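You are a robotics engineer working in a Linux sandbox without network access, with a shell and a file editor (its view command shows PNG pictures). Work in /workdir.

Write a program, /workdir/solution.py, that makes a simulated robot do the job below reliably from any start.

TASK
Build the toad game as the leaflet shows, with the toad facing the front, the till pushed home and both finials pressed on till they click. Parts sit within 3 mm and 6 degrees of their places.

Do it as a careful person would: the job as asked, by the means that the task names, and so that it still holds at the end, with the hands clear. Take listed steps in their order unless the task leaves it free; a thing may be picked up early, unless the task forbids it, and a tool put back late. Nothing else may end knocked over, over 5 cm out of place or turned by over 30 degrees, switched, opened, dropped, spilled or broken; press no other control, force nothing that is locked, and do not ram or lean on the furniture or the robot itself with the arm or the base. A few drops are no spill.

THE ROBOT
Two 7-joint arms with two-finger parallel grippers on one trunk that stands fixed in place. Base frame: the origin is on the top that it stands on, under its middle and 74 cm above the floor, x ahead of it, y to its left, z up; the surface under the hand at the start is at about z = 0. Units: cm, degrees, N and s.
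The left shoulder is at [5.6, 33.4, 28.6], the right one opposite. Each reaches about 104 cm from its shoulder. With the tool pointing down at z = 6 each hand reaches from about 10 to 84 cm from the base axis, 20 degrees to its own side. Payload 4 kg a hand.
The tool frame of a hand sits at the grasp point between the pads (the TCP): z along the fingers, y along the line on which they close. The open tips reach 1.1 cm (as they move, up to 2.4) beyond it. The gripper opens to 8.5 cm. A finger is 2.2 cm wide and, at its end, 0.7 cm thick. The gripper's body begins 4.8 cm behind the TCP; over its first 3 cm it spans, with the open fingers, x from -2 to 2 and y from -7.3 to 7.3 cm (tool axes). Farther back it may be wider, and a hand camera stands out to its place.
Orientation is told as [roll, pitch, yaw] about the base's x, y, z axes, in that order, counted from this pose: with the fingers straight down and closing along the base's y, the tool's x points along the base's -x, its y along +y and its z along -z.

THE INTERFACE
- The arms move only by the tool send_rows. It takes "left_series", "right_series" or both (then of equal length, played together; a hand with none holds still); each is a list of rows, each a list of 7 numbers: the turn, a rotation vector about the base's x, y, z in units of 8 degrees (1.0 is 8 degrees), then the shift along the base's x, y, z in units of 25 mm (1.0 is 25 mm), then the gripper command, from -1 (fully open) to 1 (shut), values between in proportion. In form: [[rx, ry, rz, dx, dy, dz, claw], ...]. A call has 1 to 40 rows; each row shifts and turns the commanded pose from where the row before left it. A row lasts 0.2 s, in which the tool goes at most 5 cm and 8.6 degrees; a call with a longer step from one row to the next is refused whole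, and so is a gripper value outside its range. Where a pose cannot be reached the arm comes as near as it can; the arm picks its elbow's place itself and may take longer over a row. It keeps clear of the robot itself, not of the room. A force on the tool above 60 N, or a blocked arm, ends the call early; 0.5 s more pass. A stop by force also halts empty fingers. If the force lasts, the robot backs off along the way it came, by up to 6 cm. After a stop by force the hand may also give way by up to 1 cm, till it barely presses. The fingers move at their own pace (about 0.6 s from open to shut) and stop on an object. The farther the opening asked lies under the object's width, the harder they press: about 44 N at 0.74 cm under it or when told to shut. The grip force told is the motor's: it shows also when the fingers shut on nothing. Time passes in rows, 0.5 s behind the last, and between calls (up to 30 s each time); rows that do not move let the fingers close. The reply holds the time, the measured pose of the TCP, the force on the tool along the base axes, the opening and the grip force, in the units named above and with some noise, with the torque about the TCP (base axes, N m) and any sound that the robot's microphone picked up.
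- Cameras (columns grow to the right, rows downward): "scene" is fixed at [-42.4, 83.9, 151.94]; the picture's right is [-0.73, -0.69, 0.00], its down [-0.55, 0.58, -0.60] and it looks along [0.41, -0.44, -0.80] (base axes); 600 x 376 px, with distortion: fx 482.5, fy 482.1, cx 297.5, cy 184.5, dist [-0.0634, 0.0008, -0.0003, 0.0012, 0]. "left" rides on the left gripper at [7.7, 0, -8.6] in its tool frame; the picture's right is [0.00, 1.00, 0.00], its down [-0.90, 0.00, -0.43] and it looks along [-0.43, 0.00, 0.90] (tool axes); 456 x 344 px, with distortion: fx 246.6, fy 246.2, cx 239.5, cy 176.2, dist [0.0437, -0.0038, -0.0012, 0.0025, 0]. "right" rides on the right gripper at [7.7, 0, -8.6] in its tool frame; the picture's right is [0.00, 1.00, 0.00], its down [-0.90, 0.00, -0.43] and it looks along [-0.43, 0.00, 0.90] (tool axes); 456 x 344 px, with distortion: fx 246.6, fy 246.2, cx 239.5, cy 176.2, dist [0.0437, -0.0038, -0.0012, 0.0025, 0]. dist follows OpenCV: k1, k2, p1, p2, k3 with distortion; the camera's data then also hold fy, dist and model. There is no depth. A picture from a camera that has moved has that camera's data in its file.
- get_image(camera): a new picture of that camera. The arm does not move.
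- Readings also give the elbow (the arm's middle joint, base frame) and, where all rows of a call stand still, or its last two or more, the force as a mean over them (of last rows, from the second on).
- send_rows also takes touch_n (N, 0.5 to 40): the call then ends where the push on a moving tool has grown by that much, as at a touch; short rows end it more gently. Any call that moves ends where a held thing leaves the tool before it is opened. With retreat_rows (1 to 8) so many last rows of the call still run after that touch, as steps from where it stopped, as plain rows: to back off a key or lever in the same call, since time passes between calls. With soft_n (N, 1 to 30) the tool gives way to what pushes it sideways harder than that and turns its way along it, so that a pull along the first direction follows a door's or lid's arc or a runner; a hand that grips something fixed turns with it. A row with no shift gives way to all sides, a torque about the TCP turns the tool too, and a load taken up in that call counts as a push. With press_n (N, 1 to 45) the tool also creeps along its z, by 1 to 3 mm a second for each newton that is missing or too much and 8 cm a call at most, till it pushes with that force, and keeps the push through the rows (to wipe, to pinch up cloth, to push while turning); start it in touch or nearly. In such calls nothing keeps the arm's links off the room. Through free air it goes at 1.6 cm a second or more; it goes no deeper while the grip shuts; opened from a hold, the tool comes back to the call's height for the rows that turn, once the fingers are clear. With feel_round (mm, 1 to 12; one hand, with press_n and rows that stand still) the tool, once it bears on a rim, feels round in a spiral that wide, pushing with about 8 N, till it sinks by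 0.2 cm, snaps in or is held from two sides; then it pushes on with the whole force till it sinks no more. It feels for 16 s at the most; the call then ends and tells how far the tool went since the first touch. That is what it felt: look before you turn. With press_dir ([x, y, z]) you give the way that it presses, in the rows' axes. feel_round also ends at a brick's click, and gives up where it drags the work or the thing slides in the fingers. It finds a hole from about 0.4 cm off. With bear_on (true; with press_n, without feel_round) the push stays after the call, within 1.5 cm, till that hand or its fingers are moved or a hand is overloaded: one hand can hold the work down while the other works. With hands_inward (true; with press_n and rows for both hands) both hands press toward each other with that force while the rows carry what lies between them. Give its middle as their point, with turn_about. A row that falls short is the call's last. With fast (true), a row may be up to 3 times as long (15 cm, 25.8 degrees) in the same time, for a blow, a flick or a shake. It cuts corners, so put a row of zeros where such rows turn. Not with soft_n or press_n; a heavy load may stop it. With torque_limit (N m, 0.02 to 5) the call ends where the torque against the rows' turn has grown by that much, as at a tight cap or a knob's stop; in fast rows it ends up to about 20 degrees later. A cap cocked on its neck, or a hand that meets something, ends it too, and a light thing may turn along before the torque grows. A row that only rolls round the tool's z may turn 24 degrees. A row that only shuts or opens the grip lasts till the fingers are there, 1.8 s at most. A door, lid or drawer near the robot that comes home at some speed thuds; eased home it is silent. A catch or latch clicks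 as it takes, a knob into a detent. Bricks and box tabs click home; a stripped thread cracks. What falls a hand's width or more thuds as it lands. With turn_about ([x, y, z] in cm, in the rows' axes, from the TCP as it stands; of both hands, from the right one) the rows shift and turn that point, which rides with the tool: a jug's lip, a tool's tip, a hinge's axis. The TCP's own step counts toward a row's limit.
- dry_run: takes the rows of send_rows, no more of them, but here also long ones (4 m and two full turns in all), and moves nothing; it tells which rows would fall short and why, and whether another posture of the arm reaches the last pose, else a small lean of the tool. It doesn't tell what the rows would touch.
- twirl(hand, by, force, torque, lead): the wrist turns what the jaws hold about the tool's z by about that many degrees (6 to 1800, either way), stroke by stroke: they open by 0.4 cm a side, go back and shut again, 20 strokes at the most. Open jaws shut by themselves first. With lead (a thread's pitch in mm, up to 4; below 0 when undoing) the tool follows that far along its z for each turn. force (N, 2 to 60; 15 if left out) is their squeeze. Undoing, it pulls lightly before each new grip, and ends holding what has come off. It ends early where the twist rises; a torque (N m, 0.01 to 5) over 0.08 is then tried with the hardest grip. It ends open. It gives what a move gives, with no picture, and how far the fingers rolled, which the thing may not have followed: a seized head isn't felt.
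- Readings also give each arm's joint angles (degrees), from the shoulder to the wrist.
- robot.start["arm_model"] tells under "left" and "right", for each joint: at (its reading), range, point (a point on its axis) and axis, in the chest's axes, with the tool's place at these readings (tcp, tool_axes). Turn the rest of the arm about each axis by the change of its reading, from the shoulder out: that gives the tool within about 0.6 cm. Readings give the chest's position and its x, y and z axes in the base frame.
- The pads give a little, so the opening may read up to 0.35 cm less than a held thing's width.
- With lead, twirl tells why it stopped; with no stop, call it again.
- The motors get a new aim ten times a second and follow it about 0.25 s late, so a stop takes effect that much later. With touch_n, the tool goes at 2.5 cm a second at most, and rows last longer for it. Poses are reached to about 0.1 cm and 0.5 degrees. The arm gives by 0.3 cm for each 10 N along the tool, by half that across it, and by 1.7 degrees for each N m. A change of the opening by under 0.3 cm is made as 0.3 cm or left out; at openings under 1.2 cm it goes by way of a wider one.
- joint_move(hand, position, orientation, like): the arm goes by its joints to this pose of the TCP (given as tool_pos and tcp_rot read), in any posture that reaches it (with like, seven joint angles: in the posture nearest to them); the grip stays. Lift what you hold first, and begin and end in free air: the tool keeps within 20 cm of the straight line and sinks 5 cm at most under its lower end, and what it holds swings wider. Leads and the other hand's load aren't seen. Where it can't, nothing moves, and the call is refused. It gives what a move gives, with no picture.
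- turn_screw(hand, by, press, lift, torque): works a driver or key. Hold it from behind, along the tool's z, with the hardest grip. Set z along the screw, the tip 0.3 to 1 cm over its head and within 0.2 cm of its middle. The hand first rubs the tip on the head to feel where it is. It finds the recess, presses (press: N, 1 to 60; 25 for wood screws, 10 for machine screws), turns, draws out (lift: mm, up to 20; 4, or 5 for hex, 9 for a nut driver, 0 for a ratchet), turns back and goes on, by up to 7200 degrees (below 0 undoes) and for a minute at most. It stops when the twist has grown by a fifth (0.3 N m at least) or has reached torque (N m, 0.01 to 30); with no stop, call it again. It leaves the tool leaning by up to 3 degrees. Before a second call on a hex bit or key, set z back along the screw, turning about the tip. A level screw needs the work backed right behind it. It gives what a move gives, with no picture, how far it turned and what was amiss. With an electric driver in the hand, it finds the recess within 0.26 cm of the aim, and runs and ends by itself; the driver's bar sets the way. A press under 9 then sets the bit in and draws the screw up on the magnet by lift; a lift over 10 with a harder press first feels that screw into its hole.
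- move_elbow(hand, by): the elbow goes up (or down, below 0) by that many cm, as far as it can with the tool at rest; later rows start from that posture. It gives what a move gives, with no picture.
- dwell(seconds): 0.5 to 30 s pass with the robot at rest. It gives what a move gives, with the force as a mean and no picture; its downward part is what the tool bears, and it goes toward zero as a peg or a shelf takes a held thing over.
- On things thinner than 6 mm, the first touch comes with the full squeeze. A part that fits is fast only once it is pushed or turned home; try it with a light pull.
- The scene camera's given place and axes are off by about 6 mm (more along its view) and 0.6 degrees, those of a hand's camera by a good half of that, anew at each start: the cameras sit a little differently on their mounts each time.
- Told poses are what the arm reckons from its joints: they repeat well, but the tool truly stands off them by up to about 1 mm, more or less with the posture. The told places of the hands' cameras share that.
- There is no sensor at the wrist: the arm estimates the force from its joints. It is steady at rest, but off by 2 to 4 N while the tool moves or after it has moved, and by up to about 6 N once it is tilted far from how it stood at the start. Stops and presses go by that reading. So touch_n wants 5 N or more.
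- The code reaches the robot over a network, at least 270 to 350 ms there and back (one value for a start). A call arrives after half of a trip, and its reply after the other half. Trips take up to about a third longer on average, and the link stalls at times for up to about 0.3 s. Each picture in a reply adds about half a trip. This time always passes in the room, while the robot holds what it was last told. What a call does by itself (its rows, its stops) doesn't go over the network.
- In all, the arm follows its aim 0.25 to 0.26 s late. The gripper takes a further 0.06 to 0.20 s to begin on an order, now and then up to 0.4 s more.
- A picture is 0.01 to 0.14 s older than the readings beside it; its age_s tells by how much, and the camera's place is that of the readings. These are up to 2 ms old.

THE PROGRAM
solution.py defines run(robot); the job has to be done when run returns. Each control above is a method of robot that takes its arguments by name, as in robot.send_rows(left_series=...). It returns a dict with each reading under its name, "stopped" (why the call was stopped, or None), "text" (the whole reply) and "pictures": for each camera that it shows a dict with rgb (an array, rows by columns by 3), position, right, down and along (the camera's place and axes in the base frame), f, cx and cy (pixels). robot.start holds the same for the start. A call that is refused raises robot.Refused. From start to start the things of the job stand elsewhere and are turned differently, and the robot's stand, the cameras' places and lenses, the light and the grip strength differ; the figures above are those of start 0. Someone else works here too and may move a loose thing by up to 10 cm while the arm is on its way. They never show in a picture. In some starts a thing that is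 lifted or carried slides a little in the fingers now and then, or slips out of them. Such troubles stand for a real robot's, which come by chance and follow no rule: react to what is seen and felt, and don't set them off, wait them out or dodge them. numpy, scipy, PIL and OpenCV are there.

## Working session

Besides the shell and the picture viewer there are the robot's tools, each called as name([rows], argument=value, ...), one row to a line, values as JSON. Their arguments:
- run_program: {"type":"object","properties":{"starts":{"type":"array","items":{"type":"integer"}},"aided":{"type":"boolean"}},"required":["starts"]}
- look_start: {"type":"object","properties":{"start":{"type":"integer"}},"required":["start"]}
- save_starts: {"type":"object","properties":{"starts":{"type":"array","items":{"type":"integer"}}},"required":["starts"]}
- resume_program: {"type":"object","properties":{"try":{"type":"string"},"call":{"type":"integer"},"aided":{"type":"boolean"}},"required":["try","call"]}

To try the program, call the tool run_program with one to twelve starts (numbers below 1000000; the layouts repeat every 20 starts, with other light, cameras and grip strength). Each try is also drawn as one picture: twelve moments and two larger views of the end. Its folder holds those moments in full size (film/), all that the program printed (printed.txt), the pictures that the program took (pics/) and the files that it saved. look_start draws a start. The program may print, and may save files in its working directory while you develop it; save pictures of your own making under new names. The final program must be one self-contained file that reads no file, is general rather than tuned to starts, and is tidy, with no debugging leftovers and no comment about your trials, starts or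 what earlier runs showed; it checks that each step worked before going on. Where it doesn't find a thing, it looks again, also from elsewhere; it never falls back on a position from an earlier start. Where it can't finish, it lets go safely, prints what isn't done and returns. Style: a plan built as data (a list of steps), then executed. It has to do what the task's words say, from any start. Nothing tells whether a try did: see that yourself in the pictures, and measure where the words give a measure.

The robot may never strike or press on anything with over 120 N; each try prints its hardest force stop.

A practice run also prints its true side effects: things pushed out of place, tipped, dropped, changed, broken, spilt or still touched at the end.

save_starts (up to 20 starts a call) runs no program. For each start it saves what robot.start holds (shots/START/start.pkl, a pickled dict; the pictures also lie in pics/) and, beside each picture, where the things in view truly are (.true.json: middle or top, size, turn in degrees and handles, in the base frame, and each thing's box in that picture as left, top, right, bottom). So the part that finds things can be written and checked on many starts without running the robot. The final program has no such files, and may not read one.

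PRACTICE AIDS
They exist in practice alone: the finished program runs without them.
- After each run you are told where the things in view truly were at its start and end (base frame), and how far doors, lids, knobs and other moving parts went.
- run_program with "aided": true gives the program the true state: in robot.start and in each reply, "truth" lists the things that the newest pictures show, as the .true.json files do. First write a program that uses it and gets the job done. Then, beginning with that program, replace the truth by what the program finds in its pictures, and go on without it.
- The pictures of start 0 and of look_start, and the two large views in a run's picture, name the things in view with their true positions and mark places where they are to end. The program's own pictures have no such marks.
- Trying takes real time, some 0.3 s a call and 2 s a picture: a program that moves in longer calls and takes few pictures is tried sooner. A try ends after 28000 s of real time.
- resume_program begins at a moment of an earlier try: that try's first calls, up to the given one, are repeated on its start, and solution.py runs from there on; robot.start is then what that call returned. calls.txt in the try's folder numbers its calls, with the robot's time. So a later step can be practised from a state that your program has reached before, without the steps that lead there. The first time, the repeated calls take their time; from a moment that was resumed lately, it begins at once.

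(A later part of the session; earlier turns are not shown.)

run_program(starts=[62,72,60,61,64,65,68,70,73,74,76,78], aided=true)

```text
start 62: the program ran to its end; ended at 1005 s after 492 calls; force stops 0; side effects: none; picture: runs/017_start62/film.png
truly, at the start (base frame, cm): toad game cabinet middle [24.7, 15.4, 7.9], turned -174.0 degrees; back wall middle [29.0, 44.5, 5.0], turned 0.0 degrees; side wall middle [29.0, 39.0, 4.6], turned 0.0 degrees; side wall middle [29.0, 33.5, 4.6], turned 0.0 degrees; brass toad middle [30.9, -6.3, 3.5], turned -92.0 degrees; brass mill middle [37.3, -6.5, 1.9], turned -92.0 degrees; brass bridge middle [31.3, -13.5, 2.7], turned -2.0 degrees; brass bridge middle [32.0, -20.1, 2.7], turned 42.0 degrees; score till middle [22.7, -12.1, 2.3], turned -92.0 degrees; brass finial middle [37.4, -12.4, 1.9], turned 163.0 degrees; brass finial middle [37.5, -19.5, 2.4], turned -92.0 degrees; toad game leaflet middle [57.1, -18.9, 13.3], turned -88.0 degrees; brass parts board middle [29.2, -12.3, 1.0], turned -92.0 degrees; wall board rack middle [29.0, 39.0, 1.1], turned -90.0 degrees
truly, at the end (base frame, cm): toad game cabinet middle [24.6, 15.4, 7.9], turned -174.0 degrees; back wall middle [25.4, 7.5, 11.2], turned -174.0 degrees; side wall middle [34.5, 16.4, 10.8], turned -85.0 degrees; side wall middle [14.8, 14.4, 10.8], turned -85.0 degrees; brass toad middle [24.9, 12.9, 9.1], turned -174.0 degrees; brass mill middle [24.1, 20.0, 8.8], turned -174.0 degrees; brass bridge middle [30.2, 20.1, 8.3], turned 6.0 degrees; brass bridge middle [18.3, 19.0, 8.3], turned -174.0 degrees; score till middle [24.0, 22.6, 2.9], turned -174.0 degrees; brass finial middle [15.6, 6.6, 16.6], turned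 73.0 degrees; brass finial middle [35.3, 8.5, 16.6], turned 14.0 degrees; wall board rack middle [29.0, 39.0, 1.1], turned -90.0 degrees
99 toad: dev drop
431 back wall: dev drop
1004 The toad game is built.

start 72: the program ran to its end; ended at 792 s after 298 calls; force stops 0; side effects: none; picture: runs/017_start72/film.png
truly, at the start (base frame, cm): toad game cabinet middle [21.8, -0.2, 7.9], turned -92.0 degrees; back wall middle [29.0, 29.5, 5.0], turned 0.0 degrees; side wall middle [29.0, 24.0, 4.6], turned 0.0 degrees; side wall middle [29.0, 18.5, 4.6], turned 0.0 degrees; brass toad middle [31.9, -21.4, 3.5], turned -96.0 degrees; brass mill middle [38.3, -22.0, 1.9], turned -96.0 degrees; brass bridge middle [31.8, -28.6, 2.7], turned -6.0 degrees; brass bridge middle [31.2, -33.8, 2.7], turned -6.0 degrees; score till middle [23.2, -26.5, 2.3], turned -96.0 degrees; brass finial middle [37.3, -27.0, 1.9], turned 132.0 degrees; brass finial middle [38.9, -32.1, 1.9], turned -11.0 degrees; toad game leaflet middle [56.5, -31.3, 13.3], turned -92.0 degrees; brass parts board middle [29.7, -27.2, 1.0], turned -96.0 degrees; wall board rack middle [29.0, 24.0, 1.1], turned -90.0 degrees
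truly, at the end (base frame, cm): toad game cabinet middle [21.8, -0.2, 7.9], turned -92.0 degrees; back wall middle [11.6, 19.6, 0.9], turned 145.0 degrees; side wall middle [29.1, 24.5, 4.6], turned 0.0 degrees; side wall middle [29.0, 18.5, 4.6], turned 0.0 degrees; brass toad middle [24.2, -0.2, 9.1], turned -92.0 degrees; brass mill middle [17.2, 0.0, 8.8], turned 88.0 degrees; brass bridge middle [17.8, 6.0, 8.3], turned 88.0 degrees; score till middle [23.2, -26.5, 2.3], turned -96.0 degrees; toad game leaflet middle [56.5, -31.3, 13.3], turned -92.0 degrees; brass parts board middle [29.7, -27.2, 1.0], turned -96.0 degrees; wall board rack middle [29.0, 24.1, 1.1], turned -90.0 degrees
130 toad: dev drop
392 back wall: dev drop
430 back wall: the part can't be reached
453 back wall: the part can't be reached
484 back wall: the part can't be reached
512 back wall: the part can't be reached
548 back wall: the part can't be reached
576 back wall: the part can't be reached
607 back wall: the part can't be reached
636 back wall: the part can't be reached
659 back wall: the part can't be reached
693 back wall: the part can't be reached
722 back wall: the part can't be reached
750 back wall: the part can't be reached
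776 back wall: the part can't be reached
792 Not done: back wall, left side wall, right side wall, left finial, right finial, till

start 60: the program ran to its end; ended at 1341 s after 497 calls; force stops 0; side effects: none; picture: runs/017_start60/film.png
truly, at the start (base frame, cm): toad game cabinet middle [30.1, 14.0, 7.9], turned 175.0 degrees; back wall middle [34.0, 44.5, 5.0], turned 0.0 degrees; side wall middle [34.0, 39.0, 4.6], turned 0.0 degrees; side wall middle [34.0, 33.5, 4.6], turned 0.0 degrees; brass toad middle [35.9, -7.6, 3.5], turned 39.0 degrees; brass mill middle [42.5, -6.0, 1.9], turned -90.0 degrees; brass bridge middle [36.7, -13.2, 2.7], turned 0.0 degrees; brass bridge middle [36.7, -18.4, 2.7], turned 0.0 degrees; score till middle [26.4, -11.4, 2.3], turned 179.0 degrees; brass finial middle [43.0, -14.5, 2.4], turned -90.0 degrees; brass finial middle [43.0, -19.0, 2.4], turned -90.0 degrees; toad game leaflet middle [58.9, -12.5, 13.3], turned -88.0 degrees; brass parts board middle [34.5, -12.0, 1.0], turned -90.0 degrees; wall board rack middle [34.0, 39.0, 1.1], turned -90.0 degrees
truly, at the end (base frame, cm): toad game cabinet middle [30.1, 14.0, 7.9], turned 175.0 degrees; back wall middle [29.4, 6.1, 11.2], turned -5.0 degrees; side wall middle [40.0, 13.1, 10.8], turned -95.0 degrees; side wall middle [24.9, 29.3, 1.1], turned 157.0 degrees; brass toad middle [30.0, 11.6, 9.1], turned 175.0 degrees; brass mill middle [30.5, 18.5, 8.8], turned -5.0 degrees; brass bridge middle [36.5, 17.7, 8.3], turned -5.0 degrees; brass bridge middle [24.6, 18.7, 8.3], turned 175.0 degrees; score till middle [26.4, -11.4, 2.3], turned 179.0 degrees; brass finial middle [43.0, -14.5, 2.4], turned -90.0 degrees; brass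 finial middle [43.0, -19.0, 2.4], turned -90.0 degrees; wall board rack middle [34.0, 39.0, 1.1], turned -90.0 degrees
102 toad: dev drop
140 toad: a part isn't where it was seen
161 toad: the part can't be reached
237 toad: the fingers didn't get hold of the toad
284 toad: the fingers didn't get hold of the toad
319 toad: a part isn't where it was seen
381 toad: the fingers didn't get hold of the toad
812 left side wall: dev drop
960 right side wall: the part can't be reached
978 right side wall: the part can't be reached
1007 right side wall: the part can't be reached
1035 right side wall: the part can't be reached
1064 right side wall: the part can't be reached
1091 right side wall: the part can't be reached
1120 right side wall: the part can't be reached
1149 right side wall: the part can't be reached
1178 right side wall: the part can't be reached
1207 right side wall: the part can't be reached
1235 right side wall: the part can't be reached
1264 right side wall: the part can't be reached
1294 right side wall: the part can't be reached
1322 right side wall: the part can't be reached
1341 Not done: right side wall, left finial, right finial, till

start 61: the program ran to its end; ended at 866 s after 438 calls; force stops 0; side effects: none; picture: runs/017_start61/film.png
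truly, at the start (base frame, cm): toad game cabinet middle [37.2, 11.1, 7.9], turned 4.0 degrees; back wall middle [34.0, 39.5, 5.0], turned 0.0 degrees; side wall middle [34.0, 34.0, 4.6], turned 0.0 degrees; side wall middle [34.0, 28.5, 4.6], turned 0.0 degrees; brass toad middle [36.6, -10.9, 3.5], turned -86.0 degrees; brass mill middle [43.0, -10.5, 1.9], turned -86.0 degrees; brass bridge middle [37.7, -18.1, 2.7], turned 4.0 degrees; brass bridge middle [38.1, -23.3, 2.7], turned 4.0 degrees; score till middle [29.0, -17.5, 2.3], turned -86.0 degrees; brass finial middle [44.1, -18.9, 2.4], turned -86.0 degrees; brass finial middle [44.4, -23.4, 2.4], turned -86.0 degrees; toad game leaflet middle [60.9, -22.7, 13.3], turned -90.0 degrees; brass parts board middle [35.5, -17.0, 1.0], turned -86.0 degrees; wall board rack middle [34.0, 34.0, 1.1], turned -90.0 degrees
truly, at the end (base frame, cm): toad game cabinet middle [37.2, 11.2, 7.9], turned 4.0 degrees; back wall middle [36.7, 19.1, 11.2], turned 4.0 degrees; side wall middle [47.0, 12.0, 10.8], turned 94.0 degrees; side wall middle [27.4, 10.5, 10.8], turned 94.0 degrees; brass toad middle [37.1, 13.6, 9.1], turned 4.0 degrees; brass mill middle [37.5, 6.6, 8.8], turned 4.0 degrees; brass bridge middle [31.6, 6.6, 8.3], turned -176.0 degrees; brass bridge middle [43.5, 7.4, 8.3], turned -176.0 degrees; score till middle [37.8, 4.0, 2.9], turned 4.0 degrees; brass finial middle [46.5, 19.8, 16.6], turned -156.0 degrees; brass finial middle [26.8, 18.4, 16.6], turned 42.0 degrees; wall board rack middle [34.0, 33.8, 1.1], turned -90.0 degrees
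104 toad: dev drop
429 left side wall: dev drop
570 right side wall: it found no way there; nothing moved
866 The toad game is built.

start 64: the program ran to its end; ended at 1430 s after 541 calls; force stops 0; side effects: none; picture: runs/017_start64/film.png
truly, at the start (base frame, cm): toad game cabinet middle [29.3, 4.8, 7.9], turned 173.0 degrees; back wall middle [34.0, 34.5, 5.0], turned 0.0 degrees; side wall middle [34.0, 29.0, 4.6], turned 0.0 degrees; side wall middle [34.0, 23.5, 4.6], turned 0.0 degrees; brass toad middle [36.9, -15.6, 3.5], turned -89.0 degrees; brass mill middle [43.3, -15.4, 1.9], turned -89.0 degrees; brass bridge middle [37.7, -22.8, 2.7], turned 1.0 degrees; brass bridge middle [37.8, -28.0, 2.7], turned 1.0 degrees; score till middle [29.0, -21.8, 2.3], turned -89.0 degrees; brass finial middle [44.0, -23.9, 2.4], turned -89.0 degrees; brass finial middle [44.1, -28.4, 2.4], turned -89.0 degrees; toad game leaflet middle [59.6, -22.7, 13.3], turned -91.0 degrees; brass parts board middle [35.5, -21.6, 1.0], turned -89.0 degrees; wall board rack middle [34.0, 29.0, 1.1], turned -90.0 degrees
truly, at the end (base frame, cm): toad game cabinet middle [29.3, 4.7, 7.9], turned 173.0 degrees; back wall middle [28.3, -3.1, 11.2], turned 173.0 degrees; side wall middle [39.1, 3.5, 10.8], turned -97.0 degrees; side wall middle [31.8, 19.1, 1.5], turned -3.0 degrees; brass toad middle [28.9, 1.9, 9.1], turned -7.0 degrees; brass mill middle [29.8, 9.3, 8.8], turned -6.0 degrees; brass bridge middle [35.8, 8.1, 8.3], turned -7.0 degrees; brass bridge middle [23.9, 9.7, 8.3], turned 172.0 degrees; score till middle [29.0, -21.9, 2.3], turned -89.0 degrees; brass finial middle [44.1, -24.2, 2.4], turned -89.0 degrees; brass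 finial middle [44.2, -28.7, 2.4], turned -88.0 degrees; wall board rack middle [34.0, 29.0, 1.1], turned -90.0 degrees
113 toad: dev drop
406 right bridge: the bridge slipped out of the fingers
581 back wall: the back wall won't enter its grooves
696 left side wall: dev drop
824 right side wall: the part can't be reached
861 right side wall: the part can't be reached
912 right side wall: the part can't be reached
964 right side wall: the part can't be reached
1016 right side wall: the part can't be reached
1068 right side wall: the part can't be reached
1120 right side wall: the part can't be reached
1172 right side wall: the part can't be reached
1223 right side wall: the part can't be reached
1274 right side wall: the part can't be reached
1326 right side wall: the part can't be reached
1363 right side wall: it found no way there; nothing moved
1430 Not done: right side wall, left finial, right finial, till

start 65: the program ran to its end; ended at 867 s after 442 calls; force stops 0; side effects: none; picture: runs/017_start65/film.png
truly, at the start (base frame, cm): toad game cabinet middle [30.9, 6.6, 7.9], turned -166.0 degrees; back wall middle [29.0, 39.5, 5.0], turned 0.0 degrees; side wall middle [29.0, 34.0, 4.6], turned 0.0 degrees; side wall middle [29.0, 28.5, 4.6], turned 0.0 degrees; brass toad middle [31.4, -12.9, 3.5], turned -81.0 degrees; brass mill middle [37.5, -11.0, 1.9], turned -90.0 degrees; brass bridge middle [33.5, -18.5, 2.7], turned -121.0 degrees; brass bridge middle [31.7, -23.4, 2.7], turned 0.0 degrees; score till middle [23.0, -17.0, 2.3], turned -90.0 degrees; brass finial middle [38.0, -19.5, 2.4], turned -90.0 degrees; brass finial middle [38.0, -24.0, 2.4], turned -90.0 degrees; toad game leaflet middle [55.7, -22.8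, 13.3], turned -89.0 degrees; brass parts board middle [29.5, -17.0, 1.0], turned -90.0 degrees; wall board rack middle [29.0, 34.0, 1.1], turned -90.0 degrees
truly, at the end (base frame, cm): toad game cabinet middle [30.9, 6.6, 7.9], turned -166.0 degrees; back wall middle [32.9, -1.0, 11.2], turned 14.0 degrees; side wall middle [40.5, 9.0, 10.8], turned -76.0 degrees; side wall middle [21.3, 4.2, 10.8], turned -76.0 degrees; brass toad middle [31.5, 4.3, 9.1], turned -166.0 degrees; brass mill middle [29.8, 11.1, 8.8], turned -165.0 degrees; brass bridge middle [35.7, 12.2, 8.3], turned 14.0 degrees; brass bridge middle [24.0, 9.2, 8.3], turned 14.0 degrees; brass finial middle [42.4, 1.4, 16.6], turned -40.0 degrees; brass finial middle [23.3, -3.5, 16.6], turned -73.0 degrees; wall board rack middle [29.0, 34.0, 1.1], turned -90.0 degrees; toad game leaflet middle [55.7, -22.8, 13.3], turned -89.0 degrees
124 toad: dev drop
427 left side wall: dev drop
707 right finial: the fingers didn't get hold of the finial
867 The toad game is built.

start 68: the program ran to its end; ended at 927 s after 332 calls; force stops 0; side effects: none; picture: runs/017_start68/film.png
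truly, at the start (base frame, cm): toad game cabinet middle [31.3, 6.6, 7.9], turned -93.0 degrees; back wall middle [34.0, 34.5, 5.0], turned 0.0 degrees; side wall middle [34.0, 29.0, 4.6], turned 0.0 degrees; side wall middle [34.0, 23.5, 4.6], turned 0.0 degrees; brass toad middle [35.4, -16.9, 3.5], turned -91.0 degrees; brass mill middle [41.8, -17.0, 1.9], turned -91.0 degrees; brass bridge middle [35.9, -24.1, 2.7], turned -1.0 degrees; brass bridge middle [35.8, -29.3, 2.7], turned -1.0 degrees; score till middle [27.2, -22.7, 2.3], turned -91.0 degrees; brass finial middle [42.2, -25.5, 2.4], turned -91.0 degrees; brass finial middle [42.1, -30.0, 2.4], turned -91.0 degrees; toad game leaflet middle [60.2, -30.5, 13.3], turned -95.0 degrees; brass parts board middle [33.7, -22.8, 1.0], turned -91.0 degrees; wall board rack middle [34.0, 29.0, 1.1], turned -90.0 degrees
truly, at the end (base frame, cm): toad game cabinet middle [31.3, 6.6, 7.9], turned -93.0 degrees; back wall middle [34.0, 34.5, 5.0], turned 0.0 degrees; side wall middle [34.0, 29.0, 4.6], turned 0.0 degrees; side wall middle [34.0, 23.5, 4.6], turned 0.0 degrees; brass toad middle [33.7, 6.5, 9.1], turned -93.0 degrees; brass mill middle [26.7, 6.9, 8.8], turned 87.0 degrees; brass bridge middle [45.3, 16.4, 1.8], turned -82.0 degrees; brass bridge middle [27.5, 12.8, 8.3], turned -93.0 degrees; score till middle [27.2, -22.7, 2.3], turned -91.0 degrees; brass finial middle [42.2, -25.5, 2.4], turned -91.0 degrees; brass finial middle [42.1, -30.0, 2.4], turned -91.0 degrees; wall board rack middle [34.0, 29.0, 1.1], turned -90.0 degrees; toad game leaflet middle [60.2, -30.5, 13.3], turned -95.0 degrees; brass parts board middle [33.7, -22.8, 1.0], turned -91.0 degrees
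125 toad: dev drop
381 left bridge: the left bridge won't go in
477 right bridge: the bridge slipped out of the fingers
511 right bridge: the part can't be reached
546 right bridge: the part can't be reached
580 right bridge: the part can't be reached
611 right bridge: the part can't be reached
644 right bridge: the part can't be reached
677 right bridge: the part can't be reached
707 right bridge: the part can't be reached
746 right bridge: the part can't be reached
778 right bridge: the part can't be reached
810 right bridge: the part can't be reached
843 right bridge: the part can't be reached
876 right bridge: the part can't be reached
908 right bridge: the part can't be reached
927 Not done: right bridge, back wall, left side wall, right side wall, left finial, right finial, till

start 70: the program ran to its end; ended at 964 s after 483 calls; force stops 0; side effects: none; picture: runs/017_start70/film.png
truly, at the start (base frame, cm): toad game cabinet middle [31.1, -0.6, 7.9], turned 174.0 degrees; back wall middle [34.0, 29.5, 5.0], turned 0.0 degrees; side wall middle [34.0, 24.0, 4.6], turned 0.0 degrees; side wall middle [34.0, 18.5, 4.6], turned 0.0 degrees; brass toad middle [35.4, -22.6, 3.5], turned -82.0 degrees; brass mill middle [41.8, -21.7, 1.9], turned -82.0 degrees; brass bridge middle [37.0, -29.6, 2.7], turned 8.0 degrees; brass bridge middle [37.7, -34.8, 2.7], turned 8.0 degrees; score till middle [28.2, -29.6, 2.3], turned -82.0 degrees; brass finial middle [43.4, -30.1, 2.4], turned -82.0 degrees; brass finial middle [44.0, -34.5, 2.4], turned -82.0 degrees; toad game leaflet middle [60.7, -28.8, 13.3], turned -91.0 degrees; brass parts board middle [34.7, -28.7, 1.0], turned -82.0 degrees; wall board rack middle [34.0, 24.0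, 1.1], turned -90.0 degrees
truly, at the end (base frame, cm): toad game cabinet middle [31.1, -0.6, 7.9], turned 174.0 degrees; back wall middle [30.4, -8.5, 11.2], turned -6.0 degrees; side wall middle [21.3, 0.4, 10.8], turned -96.0 degrees; side wall middle [41.0, -1.7, 10.8], turned -96.0 degrees; brass toad middle [30.9, -3.1, 9.1], turned 174.0 degrees; brass mill middle [31.6, 3.9, 8.8], turned -7.0 degrees; brass bridge middle [37.5, 2.9, 8.3], turned -6.0 degrees; brass bridge middle [25.6, 4.2, 8.3], turned 174.0 degrees; brass finial middle [20.5, -7.4, 16.6], turned -86.0 degrees; brass parts board middle [34.7, -28.8, 1.0], turned -82.0 degrees; wall board rack middle [34.0, 24.1, 1.1], turned -90.0 degrees; toad game leaflet middle [60.7, -28.8, 13.3], turned -91.0 degrees
121 toad: dev drop
461 back wall: dev drop
964 The toad game is built.

start 73: the program ran to its end; ended at 999 s after 489 calls; force stops 0; side effects: none; picture: runs/017_start73/film.png
truly, at the start (base frame, cm): toad game cabinet middle [34.5, 4.3, 7.9], turned 33.0 degrees; back wall middle [34.0, 34.5, 5.0], turned 0.0 degrees; side wall middle [34.0, 29.0, 4.6], turned 0.0 degrees; side wall middle [34.0, 23.5, 4.6], turned 0.0 degrees; brass toad middle [37.9, -16.1, 3.5], turned -90.0 degrees; brass mill middle [44.3, -16.1, 1.9], turned -90.0 degrees; brass bridge middle [38.5, -23.3, 2.7], turned 0.0 degrees; brass bridge middle [38.5, -28.5, 2.7], turned 0.0 degrees; score till middle [27.9, -22.2, 2.3], turned -62.0 degrees; brass finial middle [44.8, -24.6, 2.4], turned -90.0 degrees; brass finial middle [44.8, -29.1, 2.4], turned -90.0 degrees; wall board rack middle [34.0, 29.0, 1.1], turned -90.0 degrees; brass parts board middle [36.3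, -22.1, 1.0], turned -90.0 degrees; toad game leaflet middle [60.8, -26.3, 13.3], turned -90.0 degrees
truly, at the end (base frame, cm): toad game cabinet middle [34.5, 4.3, 7.9], turned 33.0 degrees; back wall middle [30.2, 11.0, 11.2], turned 33.0 degrees; side wall middle [42.8, 9.7, 10.8], turned 123.0 degrees; side wall middle [26.1, -1.1, 10.8], turned 123.0 degrees; brass toad middle [33.2, 6.2, 9.1], turned 33.0 degrees; brass bridge middle [41.8, 4.1, 8.3], turned 33.0 degrees; brass finial middle [21.9, 5.5, 16.6], turned -133.0 degrees; brass finial middle [38.5, 16.3, 16.6], turned 179.0 degrees; wall board rack middle [33.5, 29.7, 1.1], turned -85.0 degrees
106 toad: dev drop
420 left side wall: dev drop
477 left side wall: the fingers didn't get hold of the side wall
999 The toad game is built.

start 74: the program ran to its end; ended at 984 s after 486 calls; force stops 0; side effects: none; picture: runs/017_start74/film.png
truly, at the start (base frame, cm): toad game cabinet middle [30.7, -1.0, 7.9], turned -167.0 degrees; back wall middle [29.0, 29.5, 5.0], turned 0.0 degrees; side wall middle [29.0, 24.0, 4.6], turned 0.0 degrees; side wall middle [29.0, 18.5, 4.6], turned 0.0 degrees; brass toad middle [31.9, -21.1, 3.5], turned -88.0 degrees; brass mill middle [38.3, -20.9, 1.9], turned -88.0 degrees; brass bridge middle [32.7, -28.3, 2.7], turned 2.0 degrees; brass bridge middle [32.9, -33.5, 2.7], turned 2.0 degrees; score till middle [24.0, -27.3, 2.3], turned -88.0 degrees; brass finial middle [39.1, -29.4, 2.4], turned -88.0 degrees; brass finial middle [39.2, -33.9, 2.4], turned -88.0 degrees; toad game leaflet middle [55.6, -27.2, 13.3], turned -91.0 degrees; brass parts board middle [30.5, -27.1, 1.0], turned -88.0 degrees
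truly, at the end (base frame, cm): toad game cabinet middle [24.0, -0.2, 7.9], turned -175.0 degrees; back wall middle [24.7, -8.1, 11.2], turned 5.0 degrees; side wall middle [33.9, 0.6, 10.8], turned -85.0 degrees; side wall middle [14.1, -1.2, 10.8], turned -85.0 degrees; brass toad middle [24.2, -2.6, 9.1], turned -175.0 degrees; brass mill middle [23.4, 4.4, 8.8], turned -175.0 degrees; brass bridge middle [29.5, 4.5, 8.3], turned -175.0 degrees; brass bridge middle [17.6, 3.4, 8.3], turned 6.0 degrees; brass finial middle [34.6, -7.2, 16.6], turned -90.0 degrees; toad game leaflet middle [55.6, -27.2, 13.3], turned -91.0 degrees; brass parts board middle [30.5, -27.1, 1.0], turned -88.0 degrees; wall board rack middle [29.0, 24.0, 1.1], turned -90.0 degrees
130 toad: dev drop
174 toad: the cabinet isn't where it was
459 left side wall: dev drop
984 The toad game is built.

start 76: the program ran to its end; ended at 717 s after 303 calls; force stops 0; side effects: none; picture: runs/017_start76/film.png
truly, at the start (base frame, cm): toad game cabinet middle [28.8, 2.0, 7.9], turned 180.0 degrees; back wall middle [34.0, 34.5, 5.0], turned 0.0 degrees; side wall middle [34.0, 29.0, 4.6], turned 0.0 degrees; side wall middle [34.0, 23.5, 4.6], turned 0.0 degrees; brass toad middle [36.1, -15.8, 3.5], turned -92.0 degrees; brass mill middle [42.5, -16.0, 1.9], turned -92.0 degrees; brass bridge middle [37.6, -21.1, 2.7], turned -109.0 degrees; brass bridge middle [36.2, -28.2, 2.7], turned -2.0 degrees; score till middle [25.6, -21.7, 2.3], turned -58.0 degrees; brass finial middle [42.6, -24.5, 2.4], turned -92.0 degrees; brass finial middle [42.4, -29.0, 2.4], turned -92.0 degrees; toad game leaflet middle [60.5, -29.9, 13.3], turned -88.0 degrees; brass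 parts board middle [34.2, -21.7, 1.0], turned -92.0 degrees; wall board rack middle [34.0, 29.0, 1.1], turned -90.0 degrees
truly, at the end (base frame, cm): toad game cabinet middle [28.8, 2.0, 7.9], turned 180.0 degrees; back wall middle [21.0, 21.9, 1.0], turned -77.0 degrees; side wall middle [34.0, 29.0, 4.6], turned 0.0 degrees; side wall middle [34.2, 23.5, 4.6], turned 0.0 degrees; brass toad middle [28.9, -0.4, 9.1], turned 180.0 degrees; brass mill middle [28.9, 6.6, 8.8], turned 180.0 degrees; brass bridge middle [34.9, 6.1, 8.3], turned 0.0 degrees; brass bridge middle [22.9, 6.2, 8.3], turned 180.0 degrees; score till middle [25.6, -21.7, 2.3], turned -58.0 degrees; brass finial middle [42.6, -24.5, 2.4], turned -92.0 degrees; brass finial middle [42.4, -29.0, 2.4], turned -92.0 degrees; wall board rack middle [34.0, 29.0, 1.1], turned -90.0 degrees; toad game leaflet middle [60.5, -29.9, 13.3], turned -88.0 degrees
115 toad: dev drop
365 back wall: dev drop
457 back wall: the part can't be reached
479 back wall: the part can't be reached
502 back wall: the part can't be reached
524 back wall: the part can't be reached
546 back wall: the part can't be reached
568 back wall: the part can't be reached
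591 back wall: the part can't be reached
613 back wall: the part can't be reached
635 back wall: the part can't be reached
657 back wall: the part can't be reached
679 back wall: the part can't be reached
701 back wall: the part can't be reached
717 Not done: back wall, left side wall, right side wall, left finial, right finial, till

start 78: the program ran to its end; ended at 799 s after 418 calls; force stops 0; side effects: none; picture: runs/017_start78/film.png
truly, at the start (base frame, cm): toad game cabinet middle [34.3, 14.5, 7.9], turned -96.0 degrees; back wall middle [34.0, 44.5, 5.0], turned 0.0 degrees; side wall middle [34.0, 39.0, 4.6], turned 0.0 degrees; side wall middle [34.0, 33.5, 4.6], turned 0.0 degrees; brass toad middle [37.5, -7.0, 3.5], turned -93.0 degrees; brass mill middle [43.9, -7.3, 1.9], turned -93.0 degrees; brass bridge middle [36.9, -13.5, 2.7], turned 79.0 degrees; brass bridge middle [37.5, -19.4, 2.7], turned -3.0 degrees; score till middle [29.1, -12.7, 2.3], turned -93.0 degrees; brass finial middle [44.0, -15.8, 2.4], turned -93.0 degrees; brass finial middle [43.8, -20.3, 2.4], turned -93.0 degrees; brass parts board middle [35.6, -13.0, 1.0], turned -93.0 degrees; wall board rack middle [34.0, 39.0, 1.1], turned -90.0 degrees; toad game leaflet middle [61.0, -18.5, 13.3], turned -92.0 degrees
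truly, at the end (base frame, cm): toad game cabinet middle [34.3, 14.6, 7.9], turned -96.0 degrees; back wall middle [42.1, 13.8, 11.2], turned 84.0 degrees; side wall middle [33.3, 4.7, 10.8], turned -5.0 degrees; side wall middle [35.3, 24.5, 10.8], turned -6.0 degrees; brass toad middle [36.7, 14.3, 9.1], turned -96.0 degrees; brass mill middle [29.7, 15.0, 8.8], turned -95.0 degrees; brass bridge middle [30.7, 20.9, 8.3], turned 84.0 degrees; brass bridge middle [29.5, 9.0, 8.3], turned -96.0 degrees; score till middle [27.0, 15.2, 2.9], turned -96.0 degrees; brass finial middle [43.1, 23.6, 16.6], turned 178.0 degrees; brass finial middle [41.2, 3.9, 16.6], turned 175.0 degrees; wall board rack middle [34.0, 39.2, 1.1], turned -90.0 degrees
347 left side wall: dev drop
687 till: dev drop
799 The toad game is built.
```

```bash
cd /workdir; for s in 72 60 64 68 76; do echo == $s; grep -E "PICK|FOUND|EXPLORED|SAY|DROP" runs/017_start$s/log.txt | awk '/be reached/{c++} c<3' | cut -c1-190 | tail -22; done
```

```text
== 72
97#28 PICK toad right g [1] 3.6  cost 1.1 open 5.2 [32.0 -21.3 3.5] level lean 0
128#40 DROP toad [32.0 -21.3 21.7]
130#41 SAY toad: dev drop
150#49 EXPLORED views 12 15 3s
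150#49 FOUND toad [31.8 -21.1 3.5] tilt 0 level true [([31.6, -21.2, 3.5], 0, -94.0)]
150#49 PICK toad right g [0] 3.6  cost 1.1 open 5.2 [31.8 -21.1 3.5] level lean 0
200#79 PICK mill right g [9] 2.2  cost 3.3 open 3.2 [38.4 -22.0 1.9] level lean 0
251#110 PICK bridge right g [1] 1.4  cost 1.4 open 3.0 [31.9 -28.6 2.7] level lean 0
301#141 PICK bridge right g [2] 1.4  cost 1.3 open 3.0 [31.4 -33.8 2.7] level lean 15
367#172 PICK back wall left g [0] 0.8  cost 2.5 open 2.4 [29.0 29.7 5.0] level lean 0
390#183 DROP back wall [28.5 19.0 22.9]
392#184 SAY back wall: dev drop
430#200 EXPLORED views 36 39 2s
430#200 FOUND back wall [11.6 19.7 0.4] tilt 90 level true [([11.6, 19.6, 0.9], 92, 145.0)]
430#200 SAY back wall: the part can't be reached
453#208 EXPLORED views 40 43 10s
453#208 FOUND back wall [11.5 19.7 0.9] tilt 92  true [([11.6, 19.6, 0.9], 92, 145.0)]
453#208 SAY back wall: the part can't be reached
484#216 EXPLORED views 44 47 8s
484#216 FOUND back wall [11.6 19.7 0.9] tilt 92  true [([11.6, 19.6, 0.9], 92, 145.0)]
== 60
341#111 EXPLORED views 36 39 13s
341#111 FOUND toad [33.6 2.8 2.1] tilt 80 level true [([33.2, 1.1, 1.6], 99, 33.0)]
341#111 PICK toad right g [13] 3.6 rough cost 7.6 open 5.2 [33.6 2.8 2.1] level lean 40
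381#123 SAY toad: the fingers didn't get hold of the toad
402#131 EXPLORED views 41 44 12s
402#131 FOUND toad [34.4 3.0 1.8] tilt 90 level true [([33.1, 1.2, 1.6], 99, 33.0)]
402#131 PICK toad right g [57] 3.6 rough cost 5.4 open 5.2 [34.4 3.0 1.8] level lean 0
469#151 PICK toad right g [55] 3.6 rough cost 6.0 open 5.2 [40.3 -29.5 1.8] level lean 45
514#170 PICK toad right g [0] 3.6  cost 1.8 open 5.2 [39.1 -32.0 2.7] level lean 0
564#199 PICK mill right g [0] 5.4  cost 1.8 open 7.0 [42.5 -6.1 1.9] level lean 0
614#226 PICK bridge right g [0] 1.4  cost 1.8 open 3.0 [36.6 -13.2 2.7] level lean 0
660#253 PICK bridge right g [0] 1.4  cost 1.8 open 3.0 [36.7 -18.5 2.7] level lean 0
711#284 PICK back wall left g [0] 0.8  cost 2.4 open 2.4 [34.2 44.6 5.0] level lean 0
788#320 PICK side wall left g [0] 0.8  cost 1.2 open 2.4 [34.1 33.6 4.6] level lean 0
810#331 DROP side wall [37.1 23.1 22.4]
812#332 SAY left side wall: dev drop
860#347 EXPLORED views 77 80 7s
860#347 FOUND side wall [25.2 29.4 1.3] tilt 77  true [([24.9, 29.3, 1.1], 78, 157.0)]
860#347 PICK side wall left g [0] 0.8  cost 3.2 open 2.4 [34.1 39.1 4.6] level lean 0
960#391 SAY right side wall: the part can't be reached
978#399 EXPLORED views 89 92 7s
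978#399 FOUND side wall [25.1 29.4 1.2] tilt 77  true [([24.9, 29.3, 1.1], 78, 157.0)]
== 64
283#107 PICK mill right g [0] 5.4  cost 1.4 open 7.0 [43.3 -15.5 1.9] level lean 0
335#136 PICK bridge right g [1] 1.4  cost 1.4 open 3.0 [37.8 -22.8 2.7] level lean 0
381#165 PICK bridge right g [1] 1.4  cost 1.4 open 3.0 [37.9 -28.0 2.7] level lean 0
406#178 SAY right bridge: the bridge slipped out of the fingers
424#186 EXPLORED views 35 38 5s
424#186 FOUND bridge [38.4 -22.2 2.7] tilt 0 level true [([38.3, -22.1, 2.7], 0, -1.0)]
424#186 PICK bridge right g [1] 1.4  cost 1.4 open 3.0 [38.4 -22.2 2.7] level lean 0
475#214 PICK back wall left g [0] 0.8  cost 2.6 open 2.4 [34.0 34.5 5.0] level lean 0
581#262 SAY back wall: the back wall won't enter its grooves
607#274 PICK back wall left g [0] 0.8  cost 1.6 open 2.4 [50.0 7.1 4.2] level lean 0
675#310 PICK side wall left g [0] 0.8  cost 1.2 open 2.4 [34.0 23.5 4.6] level lean 0
694#321 DROP side wall [35.5 16.7 22.5]
696#322 SAY left side wall: dev drop
738#335 EXPLORED views 66 69 2s
738#335 FOUND side wall [35.1 20.6 0.4] tilt 90 level true [([35.2, 20.3, 1.7], 71, -15.0)]
738#335 PICK side wall left g [0] 0.8  cost 3.2 open 2.4 [33.9 29.0 4.6] level lean 0
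824#376 SAY right side wall: the part can't be reached
861#387 EXPLORED views 78 81 2s
861#387 FOUND side wall [35.1 20.5 0.4] tilt 90 level true [([35.2, 20.3, 1.7], 71, -15.0)]
861#387 SAY right side wall: the part can't be reached
912#401 EXPLORED views 82 85 2s
912#401 FOUND side wall [35.1 20.5 0.4] tilt 90 level true [([35.2, 20.3, 1.7], 71, -15.0)]
== 68
94#27 PICK toad right g [1] 3.6  cost 1.3 open 5.2 [35.6 -16.9 3.5] level lean 0
124#38 DROP toad [35.5 -16.9 21.6]
125#39 SAY toad: dev drop
146#47 EXPLORED views 12 15 3s
146#47 FOUND toad [35.7 -16.8 3.5] tilt 0 level true [([35.5, -16.8, 3.5], 0, -88.0)]
146#47 PICK toad right g [0] 3.6  cost 1.3 open 5.2 [35.7 -16.8 3.5] level lean 0
192#75 PICK mill right g [0] 5.4  cost 1.3 open 7.0 [41.9 -17.1 1.9] level lean 0
245#106 PICK bridge right g [1] 1.4  cost 1.6 open 3.0 [35.9 -24.1 2.7] level lean 0
381#168 SAY left bridge: the left bridge won't go in
403#178 PICK bridge right g [0] 1.4  cost 1.8 open 3.0 [35.8 -29.4 2.7] level lean 0
458#209 PICK bridge right g [0] 1.4  cost 1.4 open 3.0 [51.0 8.5 1.9] level lean 0
477#219 SAY right bridge: the bridge slipped out of the fingers
511#231 EXPLORED views 40 43 7s
511#231 FOUND bridge [45.3 16.4 1.8] tilt 166  true [([45.3, 16.4, 1.8], 165, -82.0)]
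511#231 SAY right bridge: the part can't be reached
546#240 EXPLORED views 44 47 7s
546#240 FOUND bridge [45.3 16.4 1.9] tilt 169  true [([45.3, 16.4, 1.8], 165, -82.0)]
546#240 SAY right bridge: the part can't be reached
580#248 EXPLORED views 48 51 6s
580#248 FOUND bridge [45.3 16.4 1.8] tilt 168  true [([45.3, 16.4, 1.8], 165, -82.0)]
== 76
84#28 PICK toad right g [1] 3.6  cost 1.6 open 5.2 [36.2 -15.8 3.5] level lean 0
113#39 DROP toad [36.2 -15.8 11.0]
115#40 SAY toad: dev drop
136#48 EXPLORED views 12 15 3s
136#48 FOUND toad [36.2 -15.7 3.5] tilt 0 level true [([36.1, -15.7, 3.5], 0, -102.0)]
136#48 PICK toad right g [0] 3.6  cost 1.2 open 5.2 [36.2 -15.7 3.5] level lean 0
185#79 PICK mill right g [1] 5.4  cost 1.3 open 7.0 [42.5 -16.1 1.9] level lean 0
238#112 PICK bridge right g [0] 1.4  cost 1.3 open 3.0 [37.6 -21.2 2.7] level lean 0
288#144 PICK bridge right g [0] 1.4  cost 1.3 open 3.0 [36.2 -28.2 2.7] level lean 0
330#168 PICK back wall left g [0] 0.8  cost 2.7 open 2.4 [33.9 34.5 5.0] level lean 0
363#180 DROP back wall [31.6 23.4 22.9]
365#181 SAY back wall: dev drop
406#197 EXPLORED views 37 40 7s
406#197 FOUND back wall [22.8 21.7 1.2] tilt 84  true [([22.8, 21.8, 1.2], 84, -67.0)]
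457#213 EXPLORED views 41 44 2s
457#213 FOUND back wall [21.0 21.8 0.4] tilt 90 level true [([21.0, 21.9, 1.0], 82, -77.0)]
457#213 SAY back wall: the part can't be reached
479#221 EXPLORED views 45 48 2s
479#221 FOUND back wall [21.0 21.8 0.4] tilt 90 level true [([21.0, 21.9, 1.0], 82, -77.0)]
479#221 SAY back wall: the part can't be reached
502#229 EXPLORED views 49 52 2s
502#229 FOUND back wall [21.0 21.8 0.4] tilt 90 level true [([21.0, 21.9, 1.0], 82, -77.0)]
```

```bash
cd /workdir && cat dev.py t30.py
```

```text
import os,pickle,glob,json,sys,time
def load(*mods):
    for m in mods: exec(compile(open(f'/workdir/src/{m}.py').read(),m,'exec'),globals())
load('a_base','b_shape','c_models','c2_parts','d_view','e_scene','k_kin','l_arm','m_plan')
def pose_of(d,side):
    T=shift(d[side+'_tool_pos']); T[:3,:3]=Rotation.from_euler('xyz',d[side+'_tcp_rot'],degrees=True).as_matrix(); return T@DOWN
CAMS={}
def VW(run,n,cal=None):
    d=pickle.load(open(f'{run}/{n}.pkl','rb')); side,p=list(d['pictures'].items())[0]
    st=int(run.split('start')[-1])
    if (st,side) not in CAMS:
        f=f'{run}/start.pkl' if os.path.exists(f'{run}/start.pkl') else f'/workdir/shots/{st}/start.pkl'
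        s0=pickle.load(open(f,'rb')); CAMS[st,side]=Camera(s0['pictures'][side],pose_of(s0,side))
    if cal is not None: CAMS[st,side].error=cal
    v=View(p,CAMS[st,side],d['last'][side+'_finger_gap'] if 'last' in d else 8.5)
    v.rgb=p['rgb']; v.name=n; v.side=side; return v
def contour(shape,pose,v,outer=False):
    e=shape.edges; eye=apply(inv(pose),v.pose[:3,3]); r=unit(eye-e.points)
    a=(r*e.first).sum(1); b=(r*e.second).sum(1); k=np.flatnonzero(a*b<0)
    k=k[shape.entry(eye,e.points[k])[0]>1-.05/length(eye-e.points[k])]
    return k
def crop(v,bodies,centre,half,size=400,gain=.8):
    uv=v.project(np.array(centre,float)); h=half*246/apply(inv(v.pose),centre)[2]
    z=size/2/h; M=np.array([[z,0,size/2-z*uv[0]],[0,z,size/2-z*uv[1]]])
    im=cv2.warpAffine(v.rgb,M,(size,size),flags=cv2.INTER_CUBIC)[...,::-1]
    im=np.ascontiguousarray((255*np.clip(im/max(1,np.percentile(im,99.8)),0,1)**gain).astype(np.uint8))
    for sh,T in bodies:
        for p in v.project(apply(T,sh.edges.points[contour(sh,T,v)]))@M[:,:2].T+M[:,2]:
            cv2.circle(im,tuple(np.int32(p*8)),9,(255,40,0),-1,cv2.LINE_AA,3)
    cv2.putText(im,getattr(v,'name',''),(3,12),0,.45,(0,255,255),1); return im
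def sheet(ims,out,cols=4):
    ims=list(ims)
    while len(ims)%cols: ims.append(ims[0]*0)
    cv2.imwrite(out,np.vstack([np.hstack(ims[i:i+cols]) for i in range(0,len(ims),cols)]))
SH={'toad game cabinet':CABINET,'back wall':BACK_WALL,'side wall':SIDE_WALL,'brass toad':TOAD,'brass mill':MILL,'brass bridge':BRIDGE,'score till':TILL,'brass finial':FINIAL,'toad game leaflet':LEAFLET,'brass parts board':BOARD}
def truth_bodies(things):
    out=[]
    for t in things:
        n=t['name']; sh=SH.get(n,RACK); R=turn(Z,t['yaw']+(90 if 'rack' in n else 0))
        if 'finial' in n and t['tilt']>30: R=None
        if R is None: out.append((n,None,shift(t['centre']))); continue
        out.append((n,sh,shift(t['centre'])@R@shift(-sh.middle)))
    return out
def layout(s):
    th=[]
    for f in sorted(glob.glob(f'/workdir/shots/{s%20}/pics/*.true.json')):
        for t in json.load(open(f))['things']:
            if not any(u['name']==t['name'] and u['centre']==t['centre'] for u in th): th.append(t)
    return th
COL=dict(table=(40,60,110),wood=(120,170,220),brass=(0,255,255),cream=(220,255,220),green=(0,170,0),red=(60,0,255),paper=(255,200,200))
def classes(v):
    return np.uint8(np.clip(sum(v.chance[c][...,None]*np.array(k) for c,k in COL.items())*(.5+.5*v.open[...,None]),0,255))
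class Fake:
    def __init__(s,st): s.start=pickle.load(open(f'/workdir/shots/{st}/start.pkl','rb'))
def true_scene(s):
    sc=Scene()
    for t in layout(s):
        n=t['name']; R=turn(Z,t['yaw']+(90 if 'rack' in n else 0))
        k=[k for k in [*FURNISHING.values(),*KINDS.values()] if k.name in n.replace('toad game','').replace('wall board','')][0]
        if 'finial' in n and t['tilt']>30: R=turn(Z,t['yaw']+90)@turn(X,t['tilt'])
        T=shift(t['centre'])@R@shift(-k.shape.middle)
        if 'finial' in n and t['tilt']>30: T=shift(0,0,(0.8 if t['centre'][2]>1.6 else 0)-lowest(k.shape,T))@T
        if k.name in FURNISHING: sc.furnishing[k.name]=Thing(k,T)
        else: sc.loose.append(Thing(k,T))
    return sc

ALLK={**FURNISHING,**KINDS}
def PV(run,n):
    d=pickle.load(open(f'/workdir/runs/{run}/v{n:03d}.pkl','rb'))
    c=Camera.__new__(Camera); c.mount,c.error,c.cream=d['mount'],d['error'],d['cream']
    v=View(d['picture'],c,d['gap'],d.get('reading')); v.rgb=d['picture']['rgb']; v.name=str(n); v.d=d
    sc=Scene()
    for k,T in d['things']:
        if k in FURNISHING: sc.furnishing[k]=Thing(ALLK[k],T)
        else: sc.loose.append(Thing(ALLK[k],T))
    sc.fitted={(f[0] if len(f)>2 else i):Fitted(ALLK[f[-2]],f[-1],sc.furnishing['cabinet']) for i,f in enumerate(d['fitted'])}
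    v.scene=sc; return v
def full(v,bodies=None,z=1.5,gain=.8):
    im=cv2.resize(v.rgb,None,fx=z,fy=z,interpolation=cv2.INTER_CUBIC)[...,::-1]
    im=np.ascontiguousarray((255*np.clip(im/max(1,np.percentile(im,99.8)),0,1)**gain).astype(np.uint8))
    for sh,T in (v.scene.bodies() if bodies is None else bodies):
        P=apply(T,sh.edges.points[contour(sh,T,v)]); P=P[(P-v.eye)@v.pose[:3,2]>1]
        for p in (v.project(P)+.5)*z-.5:
            cv2.circle(im,tuple(np.int32(p*8)),9,(255,40,0),-1,cv2.LINE_AA,3)
    cv2.putText(im,v.name,(3,14),0,.55,(0,255,255),1); return im
from dev import *
L=eval(sys.argv[1]); ov=len(sys.argv)<3
ims=[]
for r,n in L:
    v=PV(r if isinstance(r,str) else f'014_start{r}',n); v.name=f'{r}:{n}'; ims.append(full(v,None if ov else [],z=1.4))
sheet(ims,'tmp/a.png',2)
```

```bash
cd /workdir && python t30.py "[('017_start72',40),('017_start60',89),('017_start64',78),('017_start76',45),('017_start68',44),('017_start76',37)]" x
```

```text
(no output)
```

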